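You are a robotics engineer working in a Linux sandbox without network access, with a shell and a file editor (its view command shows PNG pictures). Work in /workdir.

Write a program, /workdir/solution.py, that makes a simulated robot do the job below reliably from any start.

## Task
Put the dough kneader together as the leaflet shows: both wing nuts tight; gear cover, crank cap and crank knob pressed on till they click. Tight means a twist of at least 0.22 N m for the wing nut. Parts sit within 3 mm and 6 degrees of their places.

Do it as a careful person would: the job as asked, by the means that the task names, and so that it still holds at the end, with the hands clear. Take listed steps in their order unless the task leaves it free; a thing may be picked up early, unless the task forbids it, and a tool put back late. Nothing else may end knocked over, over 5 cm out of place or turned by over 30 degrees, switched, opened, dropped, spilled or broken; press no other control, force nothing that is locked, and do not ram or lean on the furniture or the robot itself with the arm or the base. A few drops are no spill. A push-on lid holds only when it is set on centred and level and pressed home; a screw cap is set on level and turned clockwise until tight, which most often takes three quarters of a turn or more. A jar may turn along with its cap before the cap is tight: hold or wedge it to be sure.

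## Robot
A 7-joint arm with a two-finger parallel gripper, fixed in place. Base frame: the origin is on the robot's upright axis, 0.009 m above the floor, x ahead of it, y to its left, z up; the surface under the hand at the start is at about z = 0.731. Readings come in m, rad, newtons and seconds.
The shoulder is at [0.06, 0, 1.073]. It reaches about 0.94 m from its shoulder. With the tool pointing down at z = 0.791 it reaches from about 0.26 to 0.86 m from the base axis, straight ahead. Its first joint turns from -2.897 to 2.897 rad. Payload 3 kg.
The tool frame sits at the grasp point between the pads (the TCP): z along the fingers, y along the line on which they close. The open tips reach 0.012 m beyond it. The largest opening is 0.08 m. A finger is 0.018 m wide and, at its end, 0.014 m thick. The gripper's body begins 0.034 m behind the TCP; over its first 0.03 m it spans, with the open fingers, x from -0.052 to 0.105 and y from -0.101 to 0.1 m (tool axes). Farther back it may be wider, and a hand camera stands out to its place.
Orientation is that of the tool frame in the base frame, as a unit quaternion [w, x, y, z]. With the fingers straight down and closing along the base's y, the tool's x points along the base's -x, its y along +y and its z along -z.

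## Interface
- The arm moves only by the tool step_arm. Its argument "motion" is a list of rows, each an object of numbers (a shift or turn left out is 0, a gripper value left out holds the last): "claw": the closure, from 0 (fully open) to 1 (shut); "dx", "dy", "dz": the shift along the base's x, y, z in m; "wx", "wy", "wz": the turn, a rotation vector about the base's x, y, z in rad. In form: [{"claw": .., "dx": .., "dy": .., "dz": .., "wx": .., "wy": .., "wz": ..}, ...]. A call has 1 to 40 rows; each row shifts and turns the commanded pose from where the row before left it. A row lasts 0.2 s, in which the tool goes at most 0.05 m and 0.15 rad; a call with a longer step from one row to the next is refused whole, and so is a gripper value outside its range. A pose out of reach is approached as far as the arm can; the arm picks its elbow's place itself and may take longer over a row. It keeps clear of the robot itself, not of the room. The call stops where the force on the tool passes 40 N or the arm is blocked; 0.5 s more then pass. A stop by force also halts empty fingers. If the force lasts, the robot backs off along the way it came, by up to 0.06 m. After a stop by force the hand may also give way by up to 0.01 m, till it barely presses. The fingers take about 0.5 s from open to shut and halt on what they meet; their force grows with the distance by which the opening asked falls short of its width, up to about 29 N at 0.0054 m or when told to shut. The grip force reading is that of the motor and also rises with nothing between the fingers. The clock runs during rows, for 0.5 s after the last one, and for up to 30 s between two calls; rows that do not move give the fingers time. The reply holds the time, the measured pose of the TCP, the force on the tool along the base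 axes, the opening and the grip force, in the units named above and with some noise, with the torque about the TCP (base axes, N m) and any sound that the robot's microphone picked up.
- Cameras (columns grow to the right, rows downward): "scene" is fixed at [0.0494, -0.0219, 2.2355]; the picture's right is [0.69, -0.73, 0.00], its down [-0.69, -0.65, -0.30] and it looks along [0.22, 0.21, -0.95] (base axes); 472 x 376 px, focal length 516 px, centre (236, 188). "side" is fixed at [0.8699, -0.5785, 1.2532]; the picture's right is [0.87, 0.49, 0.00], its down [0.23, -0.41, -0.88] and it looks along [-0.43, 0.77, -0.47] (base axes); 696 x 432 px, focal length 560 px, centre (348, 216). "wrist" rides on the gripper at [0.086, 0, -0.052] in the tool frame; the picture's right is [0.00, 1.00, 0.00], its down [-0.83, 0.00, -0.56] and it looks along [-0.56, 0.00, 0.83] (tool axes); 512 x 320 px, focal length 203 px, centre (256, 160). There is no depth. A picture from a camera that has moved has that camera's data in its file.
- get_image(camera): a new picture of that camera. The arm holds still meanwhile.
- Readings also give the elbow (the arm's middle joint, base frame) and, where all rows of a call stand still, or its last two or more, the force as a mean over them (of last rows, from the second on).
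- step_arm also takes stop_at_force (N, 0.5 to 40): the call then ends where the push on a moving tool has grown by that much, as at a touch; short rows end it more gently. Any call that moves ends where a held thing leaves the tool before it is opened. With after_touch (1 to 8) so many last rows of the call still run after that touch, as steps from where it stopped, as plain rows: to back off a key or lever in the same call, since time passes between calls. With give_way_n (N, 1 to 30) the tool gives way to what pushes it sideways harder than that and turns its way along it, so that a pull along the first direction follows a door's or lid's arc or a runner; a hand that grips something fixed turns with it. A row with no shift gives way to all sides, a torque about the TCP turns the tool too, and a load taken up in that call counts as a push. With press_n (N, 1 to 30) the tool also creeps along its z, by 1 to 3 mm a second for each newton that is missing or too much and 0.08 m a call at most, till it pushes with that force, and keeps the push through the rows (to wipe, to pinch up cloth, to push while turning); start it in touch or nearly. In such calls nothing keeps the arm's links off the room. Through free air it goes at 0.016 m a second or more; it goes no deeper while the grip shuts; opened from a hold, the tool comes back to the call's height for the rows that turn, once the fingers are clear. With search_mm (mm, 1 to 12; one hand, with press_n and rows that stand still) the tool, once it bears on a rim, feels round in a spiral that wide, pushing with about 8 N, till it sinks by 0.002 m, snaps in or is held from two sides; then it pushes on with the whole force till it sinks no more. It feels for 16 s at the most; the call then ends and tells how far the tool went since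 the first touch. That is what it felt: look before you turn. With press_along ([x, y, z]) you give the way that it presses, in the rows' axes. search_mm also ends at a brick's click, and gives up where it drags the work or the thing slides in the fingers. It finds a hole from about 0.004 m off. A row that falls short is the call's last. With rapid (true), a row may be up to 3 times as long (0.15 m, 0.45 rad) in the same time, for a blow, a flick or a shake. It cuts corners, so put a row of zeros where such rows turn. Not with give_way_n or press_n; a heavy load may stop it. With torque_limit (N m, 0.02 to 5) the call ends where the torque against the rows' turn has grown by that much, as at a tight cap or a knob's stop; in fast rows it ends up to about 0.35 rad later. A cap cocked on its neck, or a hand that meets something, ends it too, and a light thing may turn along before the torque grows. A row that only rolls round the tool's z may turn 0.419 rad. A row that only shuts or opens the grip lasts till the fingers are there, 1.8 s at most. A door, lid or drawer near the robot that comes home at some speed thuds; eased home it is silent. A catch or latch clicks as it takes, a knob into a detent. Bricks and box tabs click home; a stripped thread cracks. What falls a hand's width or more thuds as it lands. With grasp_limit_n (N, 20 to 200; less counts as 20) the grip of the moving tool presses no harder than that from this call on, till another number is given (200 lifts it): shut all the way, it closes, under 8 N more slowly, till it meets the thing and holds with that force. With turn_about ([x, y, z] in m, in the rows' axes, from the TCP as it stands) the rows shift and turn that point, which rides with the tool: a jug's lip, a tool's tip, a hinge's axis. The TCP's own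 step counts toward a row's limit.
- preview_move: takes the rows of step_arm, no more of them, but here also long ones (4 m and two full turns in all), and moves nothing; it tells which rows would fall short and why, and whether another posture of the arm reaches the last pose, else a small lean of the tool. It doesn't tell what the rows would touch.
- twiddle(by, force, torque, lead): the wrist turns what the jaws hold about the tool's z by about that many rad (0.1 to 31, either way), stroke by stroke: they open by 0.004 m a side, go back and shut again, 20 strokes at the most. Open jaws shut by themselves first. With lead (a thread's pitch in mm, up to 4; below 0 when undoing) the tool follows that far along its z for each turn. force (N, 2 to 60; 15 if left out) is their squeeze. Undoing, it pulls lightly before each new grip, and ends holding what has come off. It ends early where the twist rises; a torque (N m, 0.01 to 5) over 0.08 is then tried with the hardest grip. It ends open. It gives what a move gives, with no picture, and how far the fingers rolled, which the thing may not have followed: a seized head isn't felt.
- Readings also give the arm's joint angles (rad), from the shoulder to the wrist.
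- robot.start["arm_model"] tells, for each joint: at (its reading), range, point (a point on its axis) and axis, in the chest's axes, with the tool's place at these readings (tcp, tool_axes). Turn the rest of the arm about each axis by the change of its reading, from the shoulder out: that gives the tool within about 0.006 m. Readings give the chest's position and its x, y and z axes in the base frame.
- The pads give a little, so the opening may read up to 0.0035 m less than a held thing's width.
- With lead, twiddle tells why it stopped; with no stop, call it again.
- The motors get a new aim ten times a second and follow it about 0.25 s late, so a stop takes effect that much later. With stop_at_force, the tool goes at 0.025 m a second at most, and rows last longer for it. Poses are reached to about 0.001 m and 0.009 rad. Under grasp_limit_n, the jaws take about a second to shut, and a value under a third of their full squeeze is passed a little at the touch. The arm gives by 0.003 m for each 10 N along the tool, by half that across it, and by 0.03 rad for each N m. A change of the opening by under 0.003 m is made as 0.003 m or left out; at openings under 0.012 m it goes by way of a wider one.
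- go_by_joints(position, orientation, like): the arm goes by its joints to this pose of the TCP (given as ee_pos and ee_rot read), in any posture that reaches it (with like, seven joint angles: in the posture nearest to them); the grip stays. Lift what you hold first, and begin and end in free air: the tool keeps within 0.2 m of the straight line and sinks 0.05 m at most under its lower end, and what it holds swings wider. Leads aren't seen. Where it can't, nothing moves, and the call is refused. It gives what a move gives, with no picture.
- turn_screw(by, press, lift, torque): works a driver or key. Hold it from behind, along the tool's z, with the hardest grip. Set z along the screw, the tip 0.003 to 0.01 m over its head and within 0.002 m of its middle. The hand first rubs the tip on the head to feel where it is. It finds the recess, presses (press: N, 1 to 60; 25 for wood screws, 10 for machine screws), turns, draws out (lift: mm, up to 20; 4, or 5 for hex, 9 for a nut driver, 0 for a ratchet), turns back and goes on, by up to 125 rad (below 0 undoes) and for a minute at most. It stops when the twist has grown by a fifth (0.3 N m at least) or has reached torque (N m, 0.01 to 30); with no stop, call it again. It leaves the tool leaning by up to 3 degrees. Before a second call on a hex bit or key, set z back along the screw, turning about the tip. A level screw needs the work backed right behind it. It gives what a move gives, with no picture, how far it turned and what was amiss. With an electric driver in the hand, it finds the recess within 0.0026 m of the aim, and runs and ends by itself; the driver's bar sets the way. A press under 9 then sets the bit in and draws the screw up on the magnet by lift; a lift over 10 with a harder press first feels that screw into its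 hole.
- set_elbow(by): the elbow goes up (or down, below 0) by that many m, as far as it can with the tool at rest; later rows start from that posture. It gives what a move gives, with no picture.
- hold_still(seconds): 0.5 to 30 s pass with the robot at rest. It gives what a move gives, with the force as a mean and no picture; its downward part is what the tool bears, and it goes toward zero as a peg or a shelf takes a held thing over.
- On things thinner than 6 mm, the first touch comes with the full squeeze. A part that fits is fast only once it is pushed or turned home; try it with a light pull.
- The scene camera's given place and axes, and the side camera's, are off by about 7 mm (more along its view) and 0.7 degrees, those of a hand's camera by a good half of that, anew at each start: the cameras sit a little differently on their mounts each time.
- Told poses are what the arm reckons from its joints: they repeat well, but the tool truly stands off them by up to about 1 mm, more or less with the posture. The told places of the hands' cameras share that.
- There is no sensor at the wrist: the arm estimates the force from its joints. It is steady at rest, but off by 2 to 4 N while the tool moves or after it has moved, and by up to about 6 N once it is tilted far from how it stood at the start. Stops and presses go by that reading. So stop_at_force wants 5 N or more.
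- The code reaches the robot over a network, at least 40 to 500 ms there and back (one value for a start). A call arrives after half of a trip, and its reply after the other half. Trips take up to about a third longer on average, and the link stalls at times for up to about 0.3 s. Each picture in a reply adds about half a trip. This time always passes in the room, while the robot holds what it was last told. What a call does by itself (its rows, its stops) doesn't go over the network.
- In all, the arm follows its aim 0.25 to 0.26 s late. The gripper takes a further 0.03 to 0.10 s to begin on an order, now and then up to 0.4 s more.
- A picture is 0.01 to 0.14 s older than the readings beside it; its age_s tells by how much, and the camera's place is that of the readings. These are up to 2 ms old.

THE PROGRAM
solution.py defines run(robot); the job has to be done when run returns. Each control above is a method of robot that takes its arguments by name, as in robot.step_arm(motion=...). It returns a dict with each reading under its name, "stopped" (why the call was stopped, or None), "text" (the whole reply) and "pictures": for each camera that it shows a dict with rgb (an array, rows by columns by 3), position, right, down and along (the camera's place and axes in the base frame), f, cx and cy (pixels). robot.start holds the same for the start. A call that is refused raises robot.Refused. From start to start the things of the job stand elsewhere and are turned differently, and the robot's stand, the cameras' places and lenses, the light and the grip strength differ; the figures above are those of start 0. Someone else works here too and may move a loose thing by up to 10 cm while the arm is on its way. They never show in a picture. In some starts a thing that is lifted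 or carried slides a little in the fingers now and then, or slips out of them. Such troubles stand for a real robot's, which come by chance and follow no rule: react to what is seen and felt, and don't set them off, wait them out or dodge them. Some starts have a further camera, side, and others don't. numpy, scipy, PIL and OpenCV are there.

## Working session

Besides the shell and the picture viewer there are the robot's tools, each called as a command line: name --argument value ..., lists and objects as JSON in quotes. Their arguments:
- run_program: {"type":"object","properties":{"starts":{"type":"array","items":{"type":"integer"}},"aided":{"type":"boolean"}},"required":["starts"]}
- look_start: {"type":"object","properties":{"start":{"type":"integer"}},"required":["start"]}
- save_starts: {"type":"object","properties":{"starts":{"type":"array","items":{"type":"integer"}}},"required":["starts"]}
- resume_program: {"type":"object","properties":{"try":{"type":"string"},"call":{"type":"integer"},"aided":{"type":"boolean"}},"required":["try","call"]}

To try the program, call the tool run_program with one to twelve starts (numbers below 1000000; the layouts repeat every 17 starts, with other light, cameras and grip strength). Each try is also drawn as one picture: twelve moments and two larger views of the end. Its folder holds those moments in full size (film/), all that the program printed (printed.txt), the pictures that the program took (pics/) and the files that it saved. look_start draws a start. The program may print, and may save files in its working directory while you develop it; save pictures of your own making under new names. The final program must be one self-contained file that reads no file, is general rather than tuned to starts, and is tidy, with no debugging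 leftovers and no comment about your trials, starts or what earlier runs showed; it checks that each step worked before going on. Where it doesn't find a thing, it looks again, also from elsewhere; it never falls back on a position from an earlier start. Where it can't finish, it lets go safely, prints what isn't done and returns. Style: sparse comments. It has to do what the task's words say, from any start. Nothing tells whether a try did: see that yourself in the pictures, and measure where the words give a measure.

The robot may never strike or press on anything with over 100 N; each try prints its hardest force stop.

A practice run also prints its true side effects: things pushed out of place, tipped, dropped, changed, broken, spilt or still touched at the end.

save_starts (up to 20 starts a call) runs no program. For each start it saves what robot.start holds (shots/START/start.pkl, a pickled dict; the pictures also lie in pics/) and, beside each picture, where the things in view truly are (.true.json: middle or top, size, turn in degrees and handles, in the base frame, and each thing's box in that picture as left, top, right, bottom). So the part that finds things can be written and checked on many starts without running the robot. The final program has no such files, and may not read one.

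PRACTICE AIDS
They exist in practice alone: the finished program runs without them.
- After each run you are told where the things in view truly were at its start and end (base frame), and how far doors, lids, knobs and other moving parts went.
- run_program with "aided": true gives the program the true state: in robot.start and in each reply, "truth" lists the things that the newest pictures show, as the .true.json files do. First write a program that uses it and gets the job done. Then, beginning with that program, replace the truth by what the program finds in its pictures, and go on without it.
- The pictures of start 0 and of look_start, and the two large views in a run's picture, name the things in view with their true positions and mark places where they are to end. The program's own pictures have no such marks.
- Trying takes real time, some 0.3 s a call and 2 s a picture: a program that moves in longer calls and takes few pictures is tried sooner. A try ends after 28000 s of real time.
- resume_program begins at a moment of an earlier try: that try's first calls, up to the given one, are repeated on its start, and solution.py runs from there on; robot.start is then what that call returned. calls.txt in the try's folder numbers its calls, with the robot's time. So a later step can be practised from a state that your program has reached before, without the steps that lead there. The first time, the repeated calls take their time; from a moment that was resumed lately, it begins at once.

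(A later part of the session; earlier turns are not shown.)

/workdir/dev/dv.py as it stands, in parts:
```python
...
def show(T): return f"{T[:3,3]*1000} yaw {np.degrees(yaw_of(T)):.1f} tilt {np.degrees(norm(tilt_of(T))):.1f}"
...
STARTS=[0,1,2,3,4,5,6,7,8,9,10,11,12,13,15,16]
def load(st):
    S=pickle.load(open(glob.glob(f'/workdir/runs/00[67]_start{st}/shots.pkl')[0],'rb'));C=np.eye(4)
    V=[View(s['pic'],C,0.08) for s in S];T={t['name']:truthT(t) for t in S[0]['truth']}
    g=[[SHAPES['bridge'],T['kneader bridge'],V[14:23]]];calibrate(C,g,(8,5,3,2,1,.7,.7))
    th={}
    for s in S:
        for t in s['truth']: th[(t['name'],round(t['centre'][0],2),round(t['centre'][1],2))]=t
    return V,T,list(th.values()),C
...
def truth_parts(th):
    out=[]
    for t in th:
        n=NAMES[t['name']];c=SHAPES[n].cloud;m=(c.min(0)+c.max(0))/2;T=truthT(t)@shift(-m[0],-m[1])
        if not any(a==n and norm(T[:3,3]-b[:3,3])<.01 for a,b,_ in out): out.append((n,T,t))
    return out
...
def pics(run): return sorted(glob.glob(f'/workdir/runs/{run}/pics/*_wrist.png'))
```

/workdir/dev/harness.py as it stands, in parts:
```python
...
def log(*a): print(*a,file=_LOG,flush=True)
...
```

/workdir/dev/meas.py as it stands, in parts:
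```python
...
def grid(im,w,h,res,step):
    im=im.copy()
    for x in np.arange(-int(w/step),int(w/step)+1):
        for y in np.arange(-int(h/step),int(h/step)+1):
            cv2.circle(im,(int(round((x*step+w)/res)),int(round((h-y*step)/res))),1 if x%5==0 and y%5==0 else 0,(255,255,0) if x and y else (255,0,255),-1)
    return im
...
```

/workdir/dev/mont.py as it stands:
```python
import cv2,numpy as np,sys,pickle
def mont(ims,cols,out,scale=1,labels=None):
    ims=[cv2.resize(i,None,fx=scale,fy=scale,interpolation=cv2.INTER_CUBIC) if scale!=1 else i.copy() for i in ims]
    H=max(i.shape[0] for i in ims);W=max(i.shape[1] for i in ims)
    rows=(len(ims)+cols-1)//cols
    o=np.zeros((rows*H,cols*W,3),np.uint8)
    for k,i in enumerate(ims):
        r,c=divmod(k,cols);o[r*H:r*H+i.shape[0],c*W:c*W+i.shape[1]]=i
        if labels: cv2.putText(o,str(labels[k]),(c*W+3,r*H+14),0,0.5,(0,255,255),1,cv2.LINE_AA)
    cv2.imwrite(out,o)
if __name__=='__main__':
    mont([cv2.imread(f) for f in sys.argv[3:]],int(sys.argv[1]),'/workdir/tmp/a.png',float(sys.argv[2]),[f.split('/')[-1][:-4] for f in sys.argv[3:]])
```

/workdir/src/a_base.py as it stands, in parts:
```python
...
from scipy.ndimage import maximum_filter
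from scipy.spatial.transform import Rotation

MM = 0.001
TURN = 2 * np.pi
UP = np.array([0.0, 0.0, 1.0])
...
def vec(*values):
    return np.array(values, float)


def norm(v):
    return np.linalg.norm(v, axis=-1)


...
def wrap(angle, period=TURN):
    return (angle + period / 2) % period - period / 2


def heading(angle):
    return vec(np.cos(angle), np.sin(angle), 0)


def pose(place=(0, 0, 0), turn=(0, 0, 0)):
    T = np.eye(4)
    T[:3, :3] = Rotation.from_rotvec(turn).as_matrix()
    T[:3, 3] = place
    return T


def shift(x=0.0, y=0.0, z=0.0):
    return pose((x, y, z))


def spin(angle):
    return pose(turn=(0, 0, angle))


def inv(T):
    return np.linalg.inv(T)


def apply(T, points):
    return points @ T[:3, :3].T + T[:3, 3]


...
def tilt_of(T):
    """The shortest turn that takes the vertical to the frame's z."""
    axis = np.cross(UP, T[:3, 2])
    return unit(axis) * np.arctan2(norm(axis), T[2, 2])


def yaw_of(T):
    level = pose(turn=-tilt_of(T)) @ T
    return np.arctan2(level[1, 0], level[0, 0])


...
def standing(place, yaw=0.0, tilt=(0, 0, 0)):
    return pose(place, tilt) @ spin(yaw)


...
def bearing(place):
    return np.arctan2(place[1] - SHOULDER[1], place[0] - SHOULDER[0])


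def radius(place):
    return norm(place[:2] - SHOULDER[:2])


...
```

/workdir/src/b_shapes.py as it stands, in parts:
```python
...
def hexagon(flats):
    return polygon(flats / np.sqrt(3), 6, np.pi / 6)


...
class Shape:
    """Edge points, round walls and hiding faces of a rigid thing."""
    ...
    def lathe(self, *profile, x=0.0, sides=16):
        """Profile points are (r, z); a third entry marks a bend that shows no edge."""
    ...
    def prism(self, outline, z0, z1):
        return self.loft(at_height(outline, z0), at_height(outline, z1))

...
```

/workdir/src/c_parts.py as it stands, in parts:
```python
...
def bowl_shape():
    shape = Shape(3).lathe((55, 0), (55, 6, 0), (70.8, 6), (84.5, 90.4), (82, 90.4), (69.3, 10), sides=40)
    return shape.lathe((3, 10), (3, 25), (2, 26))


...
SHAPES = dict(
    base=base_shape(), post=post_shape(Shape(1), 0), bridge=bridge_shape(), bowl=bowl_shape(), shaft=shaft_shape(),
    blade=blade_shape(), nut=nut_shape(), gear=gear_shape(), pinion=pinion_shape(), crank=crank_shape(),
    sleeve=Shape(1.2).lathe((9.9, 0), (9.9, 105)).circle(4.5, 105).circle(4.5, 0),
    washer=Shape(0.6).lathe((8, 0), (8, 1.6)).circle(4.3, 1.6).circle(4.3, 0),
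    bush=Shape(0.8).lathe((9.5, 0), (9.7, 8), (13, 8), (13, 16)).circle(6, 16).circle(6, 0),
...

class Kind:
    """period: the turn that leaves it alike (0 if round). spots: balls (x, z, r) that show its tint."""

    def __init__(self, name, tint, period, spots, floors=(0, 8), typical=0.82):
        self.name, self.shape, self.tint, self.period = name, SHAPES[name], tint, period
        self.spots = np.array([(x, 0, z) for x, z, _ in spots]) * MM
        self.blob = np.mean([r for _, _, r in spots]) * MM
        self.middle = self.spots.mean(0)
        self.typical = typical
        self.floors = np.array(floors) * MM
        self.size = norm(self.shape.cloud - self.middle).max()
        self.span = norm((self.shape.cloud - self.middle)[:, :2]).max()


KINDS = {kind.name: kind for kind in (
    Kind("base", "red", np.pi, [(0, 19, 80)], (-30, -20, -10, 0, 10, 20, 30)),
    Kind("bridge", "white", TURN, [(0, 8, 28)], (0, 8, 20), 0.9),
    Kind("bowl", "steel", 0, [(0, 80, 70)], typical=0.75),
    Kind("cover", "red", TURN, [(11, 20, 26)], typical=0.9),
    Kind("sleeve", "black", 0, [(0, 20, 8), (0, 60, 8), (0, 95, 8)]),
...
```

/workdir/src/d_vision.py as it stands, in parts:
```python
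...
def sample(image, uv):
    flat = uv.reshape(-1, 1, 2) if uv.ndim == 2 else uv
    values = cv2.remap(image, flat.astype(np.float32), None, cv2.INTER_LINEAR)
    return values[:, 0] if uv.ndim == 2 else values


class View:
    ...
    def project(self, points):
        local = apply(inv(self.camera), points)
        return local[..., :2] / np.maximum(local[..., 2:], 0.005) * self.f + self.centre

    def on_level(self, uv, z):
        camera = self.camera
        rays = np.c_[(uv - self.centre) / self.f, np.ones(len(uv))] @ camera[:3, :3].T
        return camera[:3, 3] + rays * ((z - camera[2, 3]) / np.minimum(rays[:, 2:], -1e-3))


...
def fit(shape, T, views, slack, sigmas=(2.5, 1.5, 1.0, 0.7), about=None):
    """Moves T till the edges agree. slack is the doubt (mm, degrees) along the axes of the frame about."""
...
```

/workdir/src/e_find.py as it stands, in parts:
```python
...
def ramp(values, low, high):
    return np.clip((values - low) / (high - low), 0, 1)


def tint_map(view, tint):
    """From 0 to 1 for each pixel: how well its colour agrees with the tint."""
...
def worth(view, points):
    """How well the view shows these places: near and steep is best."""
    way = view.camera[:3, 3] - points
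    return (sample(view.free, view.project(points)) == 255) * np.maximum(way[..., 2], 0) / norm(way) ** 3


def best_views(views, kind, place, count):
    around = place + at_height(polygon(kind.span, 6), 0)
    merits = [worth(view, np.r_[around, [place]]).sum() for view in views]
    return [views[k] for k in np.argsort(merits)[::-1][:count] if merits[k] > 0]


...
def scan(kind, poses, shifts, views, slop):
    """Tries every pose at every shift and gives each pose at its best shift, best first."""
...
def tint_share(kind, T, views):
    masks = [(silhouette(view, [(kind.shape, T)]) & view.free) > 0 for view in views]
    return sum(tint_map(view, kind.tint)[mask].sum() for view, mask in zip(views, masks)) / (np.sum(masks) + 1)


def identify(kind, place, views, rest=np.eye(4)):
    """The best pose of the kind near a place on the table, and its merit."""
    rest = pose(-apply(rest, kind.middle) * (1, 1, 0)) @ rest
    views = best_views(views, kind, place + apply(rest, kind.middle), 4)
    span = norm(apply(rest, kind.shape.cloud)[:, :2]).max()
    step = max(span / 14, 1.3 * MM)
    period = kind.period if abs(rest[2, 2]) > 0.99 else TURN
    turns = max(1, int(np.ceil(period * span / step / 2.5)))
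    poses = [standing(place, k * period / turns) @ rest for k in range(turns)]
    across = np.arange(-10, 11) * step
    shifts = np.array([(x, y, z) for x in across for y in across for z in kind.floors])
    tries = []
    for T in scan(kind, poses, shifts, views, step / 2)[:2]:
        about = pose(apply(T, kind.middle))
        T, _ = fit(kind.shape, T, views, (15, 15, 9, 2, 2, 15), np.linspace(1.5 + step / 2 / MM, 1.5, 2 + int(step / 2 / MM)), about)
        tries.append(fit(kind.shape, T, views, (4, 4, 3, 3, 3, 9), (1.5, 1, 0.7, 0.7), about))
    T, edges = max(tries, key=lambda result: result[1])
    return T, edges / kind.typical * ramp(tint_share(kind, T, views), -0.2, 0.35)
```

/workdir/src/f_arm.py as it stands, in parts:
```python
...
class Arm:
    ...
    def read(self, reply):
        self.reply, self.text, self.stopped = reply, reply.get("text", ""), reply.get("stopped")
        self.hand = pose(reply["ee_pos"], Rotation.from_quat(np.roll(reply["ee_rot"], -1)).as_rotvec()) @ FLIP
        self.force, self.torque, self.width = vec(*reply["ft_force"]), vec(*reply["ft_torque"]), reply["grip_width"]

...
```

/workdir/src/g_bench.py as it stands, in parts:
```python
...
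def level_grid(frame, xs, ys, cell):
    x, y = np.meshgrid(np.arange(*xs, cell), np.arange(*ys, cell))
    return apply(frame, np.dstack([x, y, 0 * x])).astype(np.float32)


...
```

View /workdir/tmp/a.png

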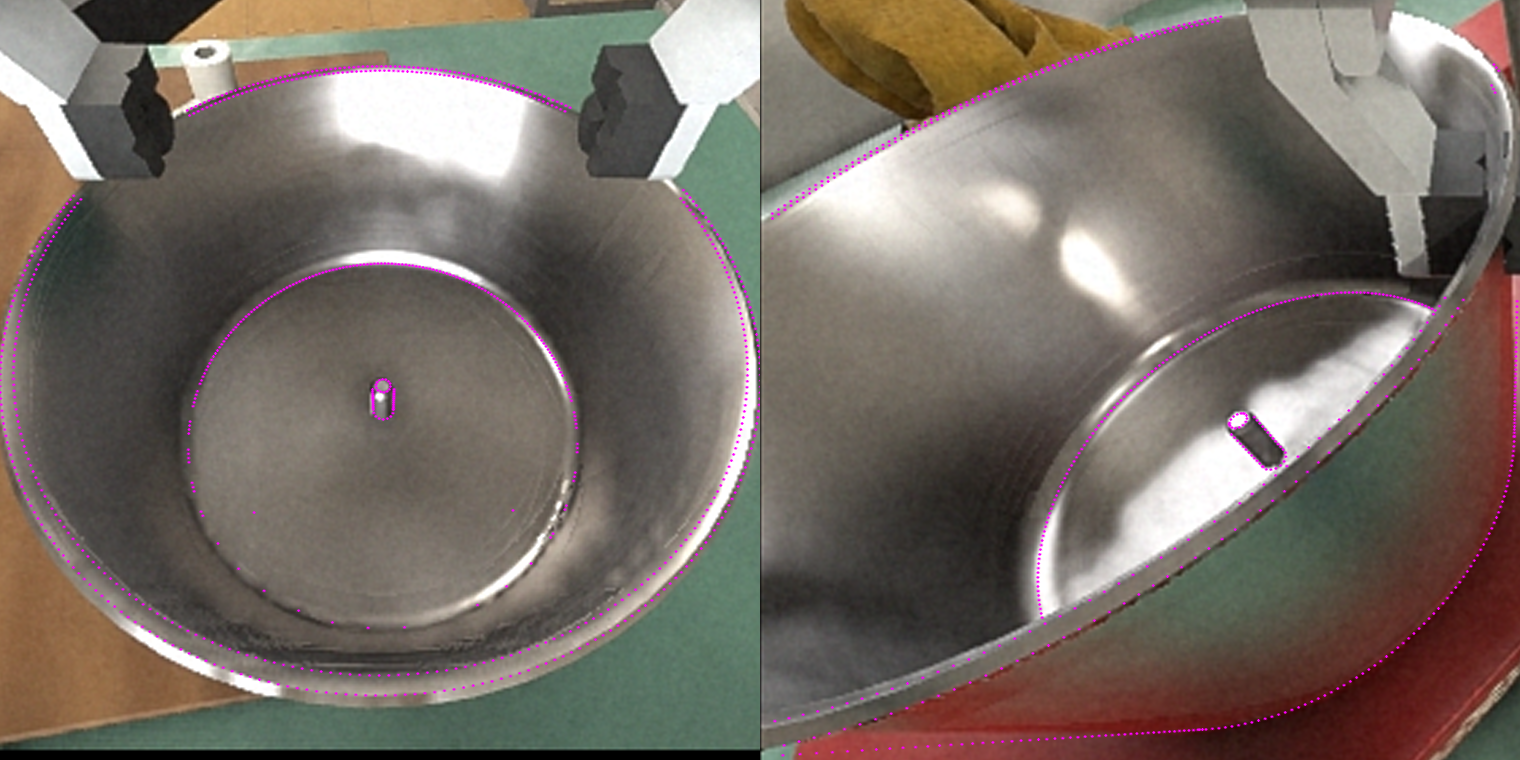

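```bash
cd /workdir && python3 - <<'E'
import re
p='src/c_parts.py';s=open(p).read()
s=s.replace('''    shape = Shape(3).lathe((55, 0), (55, 6, 0), (70.8, 6), (84.5, 90.4), (82, 90.4), (69.3, 10), sides=40)
    return shape.lathe((3, 10), (3, 25), (2, 26))''','''    wall = (55, 0), (55, 6, 0), (66, 6, 0), (70.2, 11), (84.7, 90.4), (82.2, 90.4), (68.8, 9.8)
    return Shape(2).lathe(*wall, sides=40).lathe((3.7, 9.8), (3.7, 27.5, 0), (2.4, 29))''')
s=s[:s.index('class Kind:')]+'''HEXES = dict(gear=Shape(0.4).prism(hexagon(10.3), 17.9, 18), pinion=Shape(0.5).prism(hexagon(10), 35, 48))


def resting_poses(shape, period, two_faced):
    """The ways in which the shape can lie on a table, upright first."""
    planes, centre = ConvexHull(shape.cloud).equations, shape.cloud.mean(0)
    feet = centre - planes[:, :3] * (planes @ np.r_[centre, 1])[:, None]
    stable = (feet @ planes[:, :3].T + planes[:, 3]).max(1) < 0.2 * MM
    rests = [np.eye(4)]
    for up in -planes[stable, :3]:
        side = wrap(np.arctan2(up[1], up[0]), period) if period > 1.5 else 0
        up = heading(side) * norm(up[:2]) + UP * (abs(up[2]) if two_faced else up[2])
        if all(norm(rest[2, :3] - up) > 0.25 for rest in rests):
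            T = pose(turn=heading(side - np.pi / 2) * np.arccos(np.clip(up[2], -1, 1)))
            rests.append(shift(z=-apply(T, shape.cloud)[:, 2].min()) @ T)
    return rests


class Kind:
    """period: the turn that leaves it alike (0 if round). spots: balls (x, z, r) that show its tint.
    typical: the share of its edges that pictures show."""

    def __init__(self, name, tint, period, spots, floors=(0, 8), typical=0.82):
        self.name, self.shape, self.tint, self.period, self.typical = name, SHAPES[name], tint, period, typical
        self.spots = np.array([(x, 0, z) for x, z, _ in spots]) * MM
        self.blob = np.mean([r for _, _, r in spots]) * MM
        self.middle = self.spots.mean(0)
        self.floors = np.array(floors) * MM
        self.size = norm(self.shape.cloud - self.middle).max()
        self.span = norm((self.shape.cloud - self.middle)[:, :2]).max()
        self.rests = resting_poses(self.shape, period, name in ("sleeve", "washer"))


'''+s[s.index('KINDS = '):]
s=s.replace(")\n\n\nHEXES",")\nHEXES")
open(p,'w').write(s+'\n\n')
p='src/a_base.py';s=open(p).read()
s=s.replace("from scipy.spatial.transform","from scipy.spatial import ConvexHull\nfrom scipy.spatial.transform")
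open(p,'w').write(s)
E
cat > tmp/v1.py <<'E'
exec(open('dev/dv.py').read())
for k in KINDS.values(): print(k.name,len(k.shape.cloud),[(int(np.degrees(np.arccos(r[2,2].clip(-1,1)))),int(np.degrees(np.arctan2(r[2,1],r[2,0])))) for r in k.rests])
for st in STARTS:
    S=pickle.load(open(glob.glob(f'/workdir/runs/00[67]_start{st}/shots.pkl')[0],'rb'));th=[t for s in S for t in s['truth']]
    P=truth_parts(th);B=[T for n,T,t in P if n=='base'][0]
    print(st,len(P),[(n,round(float(radius(T[:3,3])),3),int(np.degrees(wrap(yaw_of(T)-bearing(T[:3,3])))),t['tilt'],(apply(inv(B),T[:3,3])*1000).round().astype(int).tolist()) for n,T,t in P if t['tilt']>3 or not .31<radius(T[:3,3])<.78])
E
python3 tmp/v1.py
```

```text
base 2248 [(0, 0), (97, 0), (123, -90), (180, 0)]
bridge 488 [(0, 0), (172, 0), (140, -90), (140, 90), (159, -78), (159, 78)]
bowl 3088 [(0, 0), (79, 0), (180, 0)]
cover 176 [(0, 0), (89, 90), (180, -180), (89, 0), (89, -180), (89, -90)]
sleeve 448 [(0, 0), (89, 0)]
dripper 672 [(0, 0), (88, 0), (53, 0), (180, 0)]
gear 608 [(0, 0), (89, 0), (180, 0)]
blade 516 [(0, 0), (146, -33), (123, 9), (147, 56), (90, 10), (180, 0)]
crank 376 [(0, 0), (100, -93), (100, 93), (167, 33), (162, -56)]
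knob 240 [(0, 0), (80, 0), (180, 0)]
bush 176 [(0, 0), (66, 0), (89, 0), (180, 0)]
cap 96 [(0, 0), (89, 0), (130, 0), (180, 0)]
nut 142 [(0, 0), (126, 90), (126, -90), (110, -77), (110, 77), (91, 70), (91, -70), (180, 0)]
rod 416 [(0, 0), (85, 0), (180, 0)]
shaft 320 [(0, 0), (92, 0), (180, 0)]
pinion 610 [(0, 0), (101, 0), (180, 0)]
washer 48 [(0, 0), (89, 0)]
0 16 [('blade', 0.496, 38, 8, [-423, -130, -1]), ('gear', 0.807, -137, 0, [354, 238, 0]), ('nut', 0.444, 31, 19, [310, -203, -4])]
1 16 [('blade', 0.509, -11, 7, [-434, -123, -1])]
2 16 [('pinion', 0.832, 162, 0, [330, 231, 0])]
3 16 [('bowl', 0.797, -124, 0, [-341, 78, 8])]
4 17 []
5 16 [('gear', 0.854, 149, 0, [349, 234, 0])]
6 16 [('bowl', 0.829, 160, 0, [-394, 102, 8]), ('blade', 0.698, -21, 10, [-447, -107, -6]), ('gear', 0.872, 125, 0, [353, 218, 0])]
7 16 [('pinion', 0.801, 113, 0, [300, 274, 0]), ('crank', 0.798, 37, 0, [358, 231, 0]), ('dripper', 0.235, 164, 0, [-210, -185, 0]), ('nut', 0.277, -140, 0, [-7, -154, 0])]
8 16 [('gear', 0.848, -15, 0, [288, 287, 0])]
9 17 [('bowl', 0.792, -124, 0, [-345, 59, 8]), ('blade', 0.509, -52, 8, [-180, -171, -2]), ('gear', 0.875, 92, 0, [311, 253, 0])]
10 16 [('gear', 0.832, -44, 0, [282, 239, 0])]
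11 16 [('blade', 0.554, -4, 10, [-451, -111, -6]), ('crank', 0.292, 142, 0, [64, -132, 0]), ('dripper', 0.272, -100, 0, [-35, -151, 0]), ('nut', 0.792, -152, 0, [260, 332, 0])]
12 18 [('blade', 0.586, -120, 8, [-406, -166, -2]), ('gear', 0.799, 32, 0, [506, 53, 0]), ('cover', 0.875, -137, 0, [361, 228, 0])]
13 16 [('bowl', 0.788, -42, 0, [-408, 64, 8]), ('blade', 0.482, -85, 10, [-173, -164, -9]), ('gear', 0.78, -147, 0, [315, 89, 8]), ('pinion', 0.889, 33, 0, [274, 222, 0])]
15 16 [('bowl', 0.65, 83, 8, [-448, 73, -10]), ('crank', 0.258, 28, 0, [-34, -170, 0]), ('dripper', 0.28, 81, 0, [-163, -180, 0]), ('nut', 0.269, 173, 0, [26, -166, 0])]
16 16 [('blade', 0.409, 90, 8, [-428, -143, -1]), ('dripper', 0.269, -85, 0, [11, -184, 0])]
```

```bash
cd /workdir && python3 - <<'E'
p='src/e_find.py';s=open(p).read()
s=s[:s.index('def identify(')]+'''def merit_of(kind, T, edges, views):
    """Near 1 where the pictures show this kind at T."""
    return edges / kind.typical * ramp(tint_share(kind, T, views), -0.2, 0.35)


def refine(kind, T, views, blur=1.5):
    about = pose(apply(T, kind.middle))
    rough = np.geomspace(blur, 1.5, 2 + int(blur / 2))
    tries = [fit(kind.shape, T, views, (15, 15, 9, tilt, tilt, 15), rough, about)[0] for tilt in (2, 15)]
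    tries = [fit(kind.shape, T, views, (4, 4, 3, 5, 5, 9), (1.5, 1, 0.7, 0.7), about) for T in tries]
    T, edges = max(tries, key=second)
    return T, merit_of(kind, T, edges, views)


def identify(kind, place, views, rest):
    """The best pose of the kind, resting in that way near a place on the table, and its merit."""
    rest = pose(-apply(rest, kind.middle) * (1, 1, 0)) @ rest
    views = best_views(views, kind, place + apply(rest, kind.middle), 4)
    span = norm(apply(rest, kind.shape.cloud)[:, :2]).max()
    step = max(span / 14, 1.3 * MM)
    period = kind.period if abs(rest[2, 2]) > 0.999 else TURN
    turns = max(1, int(np.ceil(period * span / step / 2.5)))
    poses = [standing(place, k * period / turns) @ rest for k in range(turns)]
    across = np.arange(-10, 11) * step
    shifts = np.array([(x, y, z) for x in across for y in across for z in kind.floors])
    best = scan(kind, poses, shifts, views, step / 2)[:2]
    return max((refine(kind, T, views, 2 + step / 2 / MM) for T in best), key=second)


def levelled(kind, T, views):
    """Takes a tilt that is too small to be seen as none."""
    if norm(tilt_of(T)) * kind.size > 0.7 * MM:
        return T
    level = standing(apply(T, kind.middle), yaw_of(T)) @ pose(-kind.middle)
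    return fit(kind.shape, level, views, (1, 1, 1, 0, 0, 3 if kind.period else 0), (1, 0.7))[0]


def keyed(kind, T, views):
    """Turns a toothed wheel by whole teeth till its hexagon agrees."""
    shape = HEXES[kind.name]
    tries = [fit(shape, T @ spin(angle), views, (0.2, 0.2, 0.2, 0, 0, 15)) for angle in np.arange(4) * TURN / 24]
    seen = yaw_of(inv(T) @ max(tries, key=second)[0])
    log('   keyed', np.degrees(wrap(seen - np.arange(0, 3.1, kind.period), TURN / 6)), [round(m, 2) for _, m in tries])
    return T @ spin(min(np.arange(0, 3.1, kind.period), key=lambda angle: abs(wrap(seen - angle, TURN / 6))))
'''
open(p,'w').write(s)
p='src/a_base.py';s=open(p).read()
s=s.replace('''def norm(v):''','''def second(pair):
    return pair[1]


def norm(v):''')
open(p,'w').write(s)
E
cat tmp/e4.py; cat tmp/arm0.py | head -40
```

```text
import sys;sys.path.insert(0,'/workdir/dev')
from dv import *
cv2.setNumThreads(1)
def one(st):
    out=[];V,T,th,C=load(st);B=T['kneader base'];V=V[:14];TP=truth_parts(th)+[('cap',T['brass bush']@shift(-.058),0),('knob',T['brass bush']@shift(-.118),0)]
    x,y=np.meshgrid(np.arange(-.62,.66,.003),np.arange(.42,-.24,-.003));G=apply(B,np.dstack([x,y,x*0])).astype(np.float32)
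    cov=[(SHAPES['base'],B)]
    for v in V: v.covers=cov
    for n,k in list(KINDS.items())[1:]:
        t0=time.process_time();P=likely_places(k,V,G,k.spots[:,2]+(k.floors.max() if n in('washer','bridge') else .005));t1=time.process_time()
        R=[identify(k,p,V) for p in P[:5]];t2=time.process_time()
        c=2 if n in('nut','sleeve','washer') else 1
        s=''
        for X,e,t in R:
            d=min([norm((X[:3,3]-Y[:3,3])[:2]) for m,Y,_ in TP if m==n]+[1]);s+=f" {e:.2f}/{t:.2f}"+(f'*{d*1000:.0f}' if d<.015 else '  ')
        for X,e,t in sorted(R,key=lambda r:-r[1]*min(1,r[2]/.3))[:c]: cov.append((k.shape,X))
        out.append((n,st,s+f'  t {t1-t0:.1f} {t2-t1:.1f}'))
    return out
from multiprocessing import Pool
R=sum(Pool(2).map(one,eval(sys.argv[1])),[])
for r in sorted(R): print(*r)
import pickle,time
class Arm:
    def __init__(s,robot):
        s.robot=robot;s.read(robot.start);s.aim=s.hand.copy();s.shots=[]
    def read(s,o):
        s.o=o;w,x,y,z=o['ee_rot'];s.hand=pose(o['ee_pos'],Rotation.from_quat([x,y,z,w]).as_rotvec())@FLIP
    def co(s,T):
        p=T[:3,3];b=bearing(p);return np.r_[radius(p),b,p[2],b+0.785+wrap(yaw_of(T)-b-0.785),tilt_of(T)]
    def move(s,T,v=0.08,w=0.33):
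        a,b=s.co(s.aim),s.co(T);d=b-a
        n=int(np.ceil(max(norm(d[:3]*[1,max(a[0],b[0]),1])/v,norm(d[3:])/w,1)))
        rows=[]
        for k in list(range(1,n+1))+[n,n,n]:
            c=a+d*k/n;N=standing(SHOULDER*[1,1,0]+c[0]*heading(c[1])+UP*c[2],c[3],c[4:])
            rows.append(dict(zip(('dx','dy','dz','wx','wy','wz'),map(float,np.r_[N[:3,3]-s.aim[:3,3],turn_of(N@inv(s.aim))]))));s.aim=N
        s.read(s.robot.step_arm(motion=rows,rapid=True))
        e=inv(s.aim)@s.hand
        if s.o['stopped'] or norm(e[:3,3])>.002: print('STOP',s.o['stopped'],e[:3,3],s.o['joint angles']);s.aim=s.hand.copy()
    def shot(s,name):
        o=s.robot.get_image(camera='wrist')
        s.shots.append(dict(name=name,pic=o['pictures']['wrist'],truth=o.get('truth'),hand=s.hand,q=s.o['joint angles'],width=s.o['grip_width']))
    def save(s): pickle.dump(s.shots,open('shots.pkl','wb'))
```

```bash
cd /workdir && cat > tmp/v1.py <<'E'
exec(open('dev/dv.py').read())
ims=[]
for st in (0,3,6,9,12,15):
    S=pickle.load(open(glob.glob(f'/workdir/runs/00[67]_start{st}/shots.pkl')[0],'rb'))
    ims.append(np.ascontiguousarray(S[2]['pic']['rgb'][::-1,::-1,::-1]))
cv2.imwrite('tmp/a.png',np.vstack([np.hstack(ims[k:k+3]) for k in (0,3)]))
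E
python3 tmp/v1.py
```

```text
(no output)
```

View /workdir/tmp/a.png

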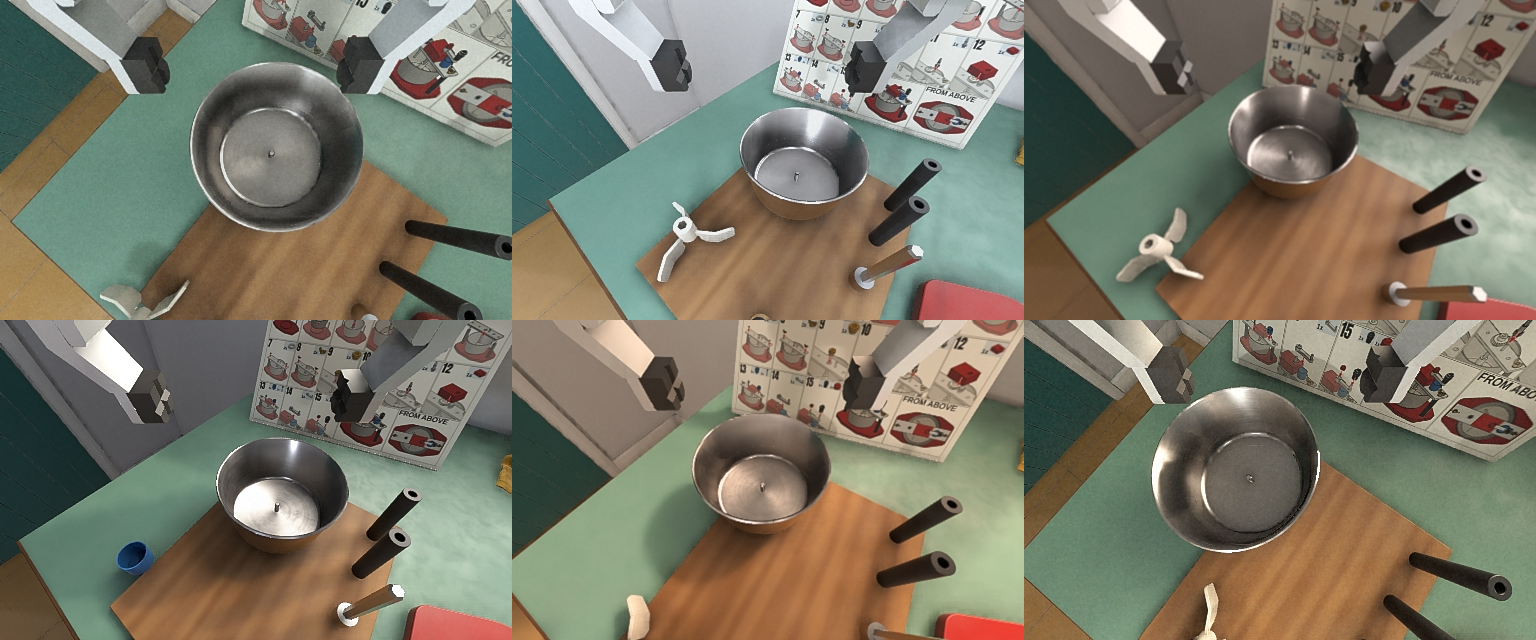

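```bash
cd /workdir && cat > tmp/v1.py <<'E'
exec(open('dev/dv.py').read())
pts={3:[(773-512,92),(964-512,149)],6:[(1262-1024,85),(1471-1024,135)],9:[(250,420-320),(439,470-320)],12:[(732-512,412-320),(942-512,462-320)]}
for st,p in pts.items():
    V,T,th,C=load(st);B=T['kneader base'];v=V[2]
    print(st,(apply(inv(B),v.on_level(vec(511,319)-np.array(p),B[2,3]))*1000).round().tolist())
d=pickle.load(open('runs/015_start4/state_nutB.pkl','rb'));C=d['seat'];B=d['things'][0][1]['T']
P=pics('015_start4')
ims=[cv2.imread(P[k])[::-1,::-1] for k in (0,1,2,3,5,6)]
cv2.imwrite('tmp/a.png',np.vstack([np.hstack(ims[k:k+3]) for k in (0,3)]))
E
python3 tmp/v1.py; ls pics
```

```text
3 [[-537.0, 290.0, 0.0], [-113.0, 352.0, 0.0]]
6 [[-560.0, 248.0, 0.0], [-139.0, 351.0, 0.0]]
9 [[-555.0, 259.0, 0.0], [-138.0, 346.0, 0.0]]
12 [[-577.0, 208.0, 0.0], [-165.0, 306.0, 0.0]]
```

View /workdir/tmp/a.png

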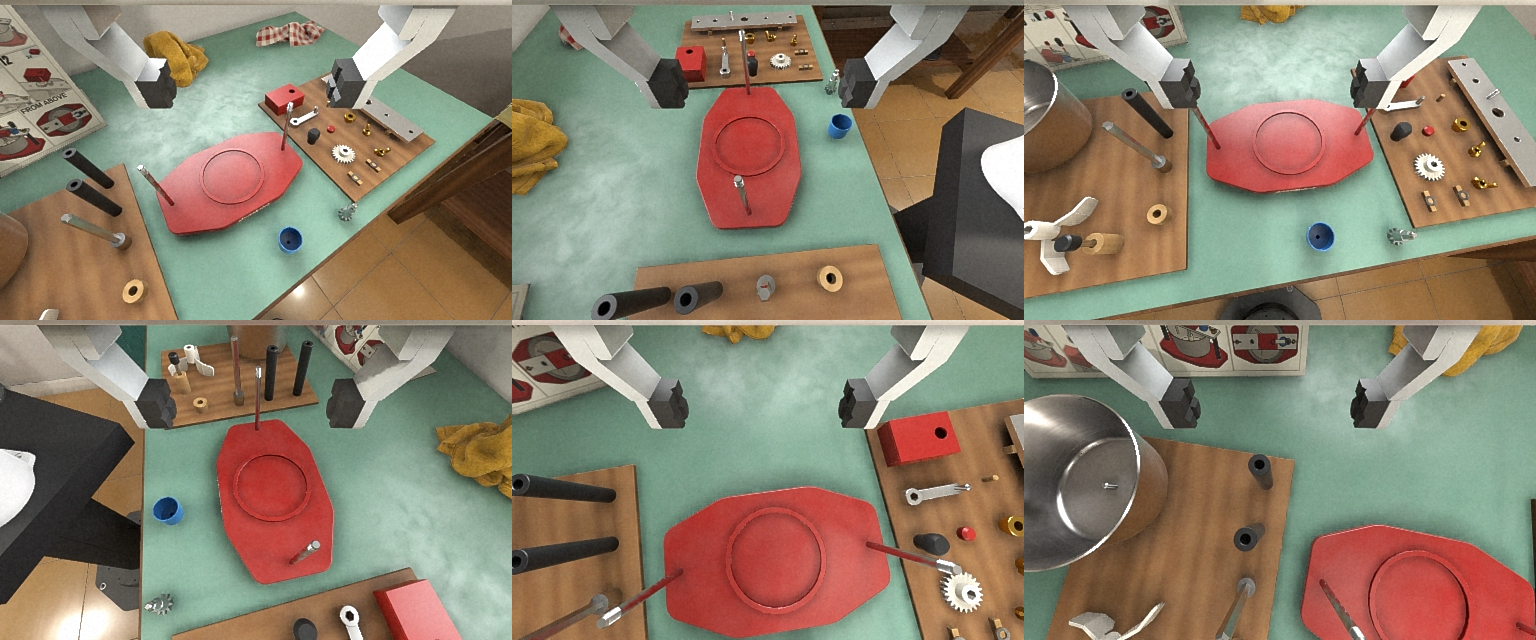

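View /workdir/start0/pics/000_side.png

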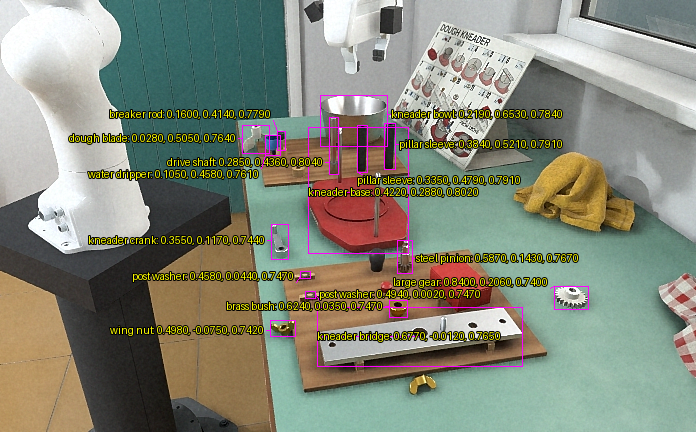

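```bash
cd /workdir && cat >> src/e_find.py <<'E'


def clutter(views, grid):
    """From 0 to 1 for each place of a level grid: how far from bare it looks."""
    total, weights = np.ones((2,) + grid.shape[:2])
    for view in views:
        weight = worth(view, grid)
        total += weight * sample(tint_map(view, "edgy"), view.project(grid))
        weights += weight
    return total / weights
E
cat > tmp/v1.py <<'E'
exec(open('dev/dv.py').read())
ims=[]
for st in (0,3,6,9,12,15):
    V,T,th,C=load(st);B=T['kneader base'];g=level_grid(B,(-.62,.66),(-.26,.40),.003)
    c=clutter(V[:14],g);b=cv2.GaussianBlur(c,(0,0),15)
    im=cv2.cvtColor((c*255).astype(np.uint8),8);im[...,2][b>.55]=255;im[...,0][b>.55]//=2;ims.append(im[::-1])
cv2.imwrite('tmp/a.png',np.vstack([np.hstack(ims[k:k+3]) for k in (0,3)]))
E
python3 tmp/v1.py
```

```text
(no output)
```

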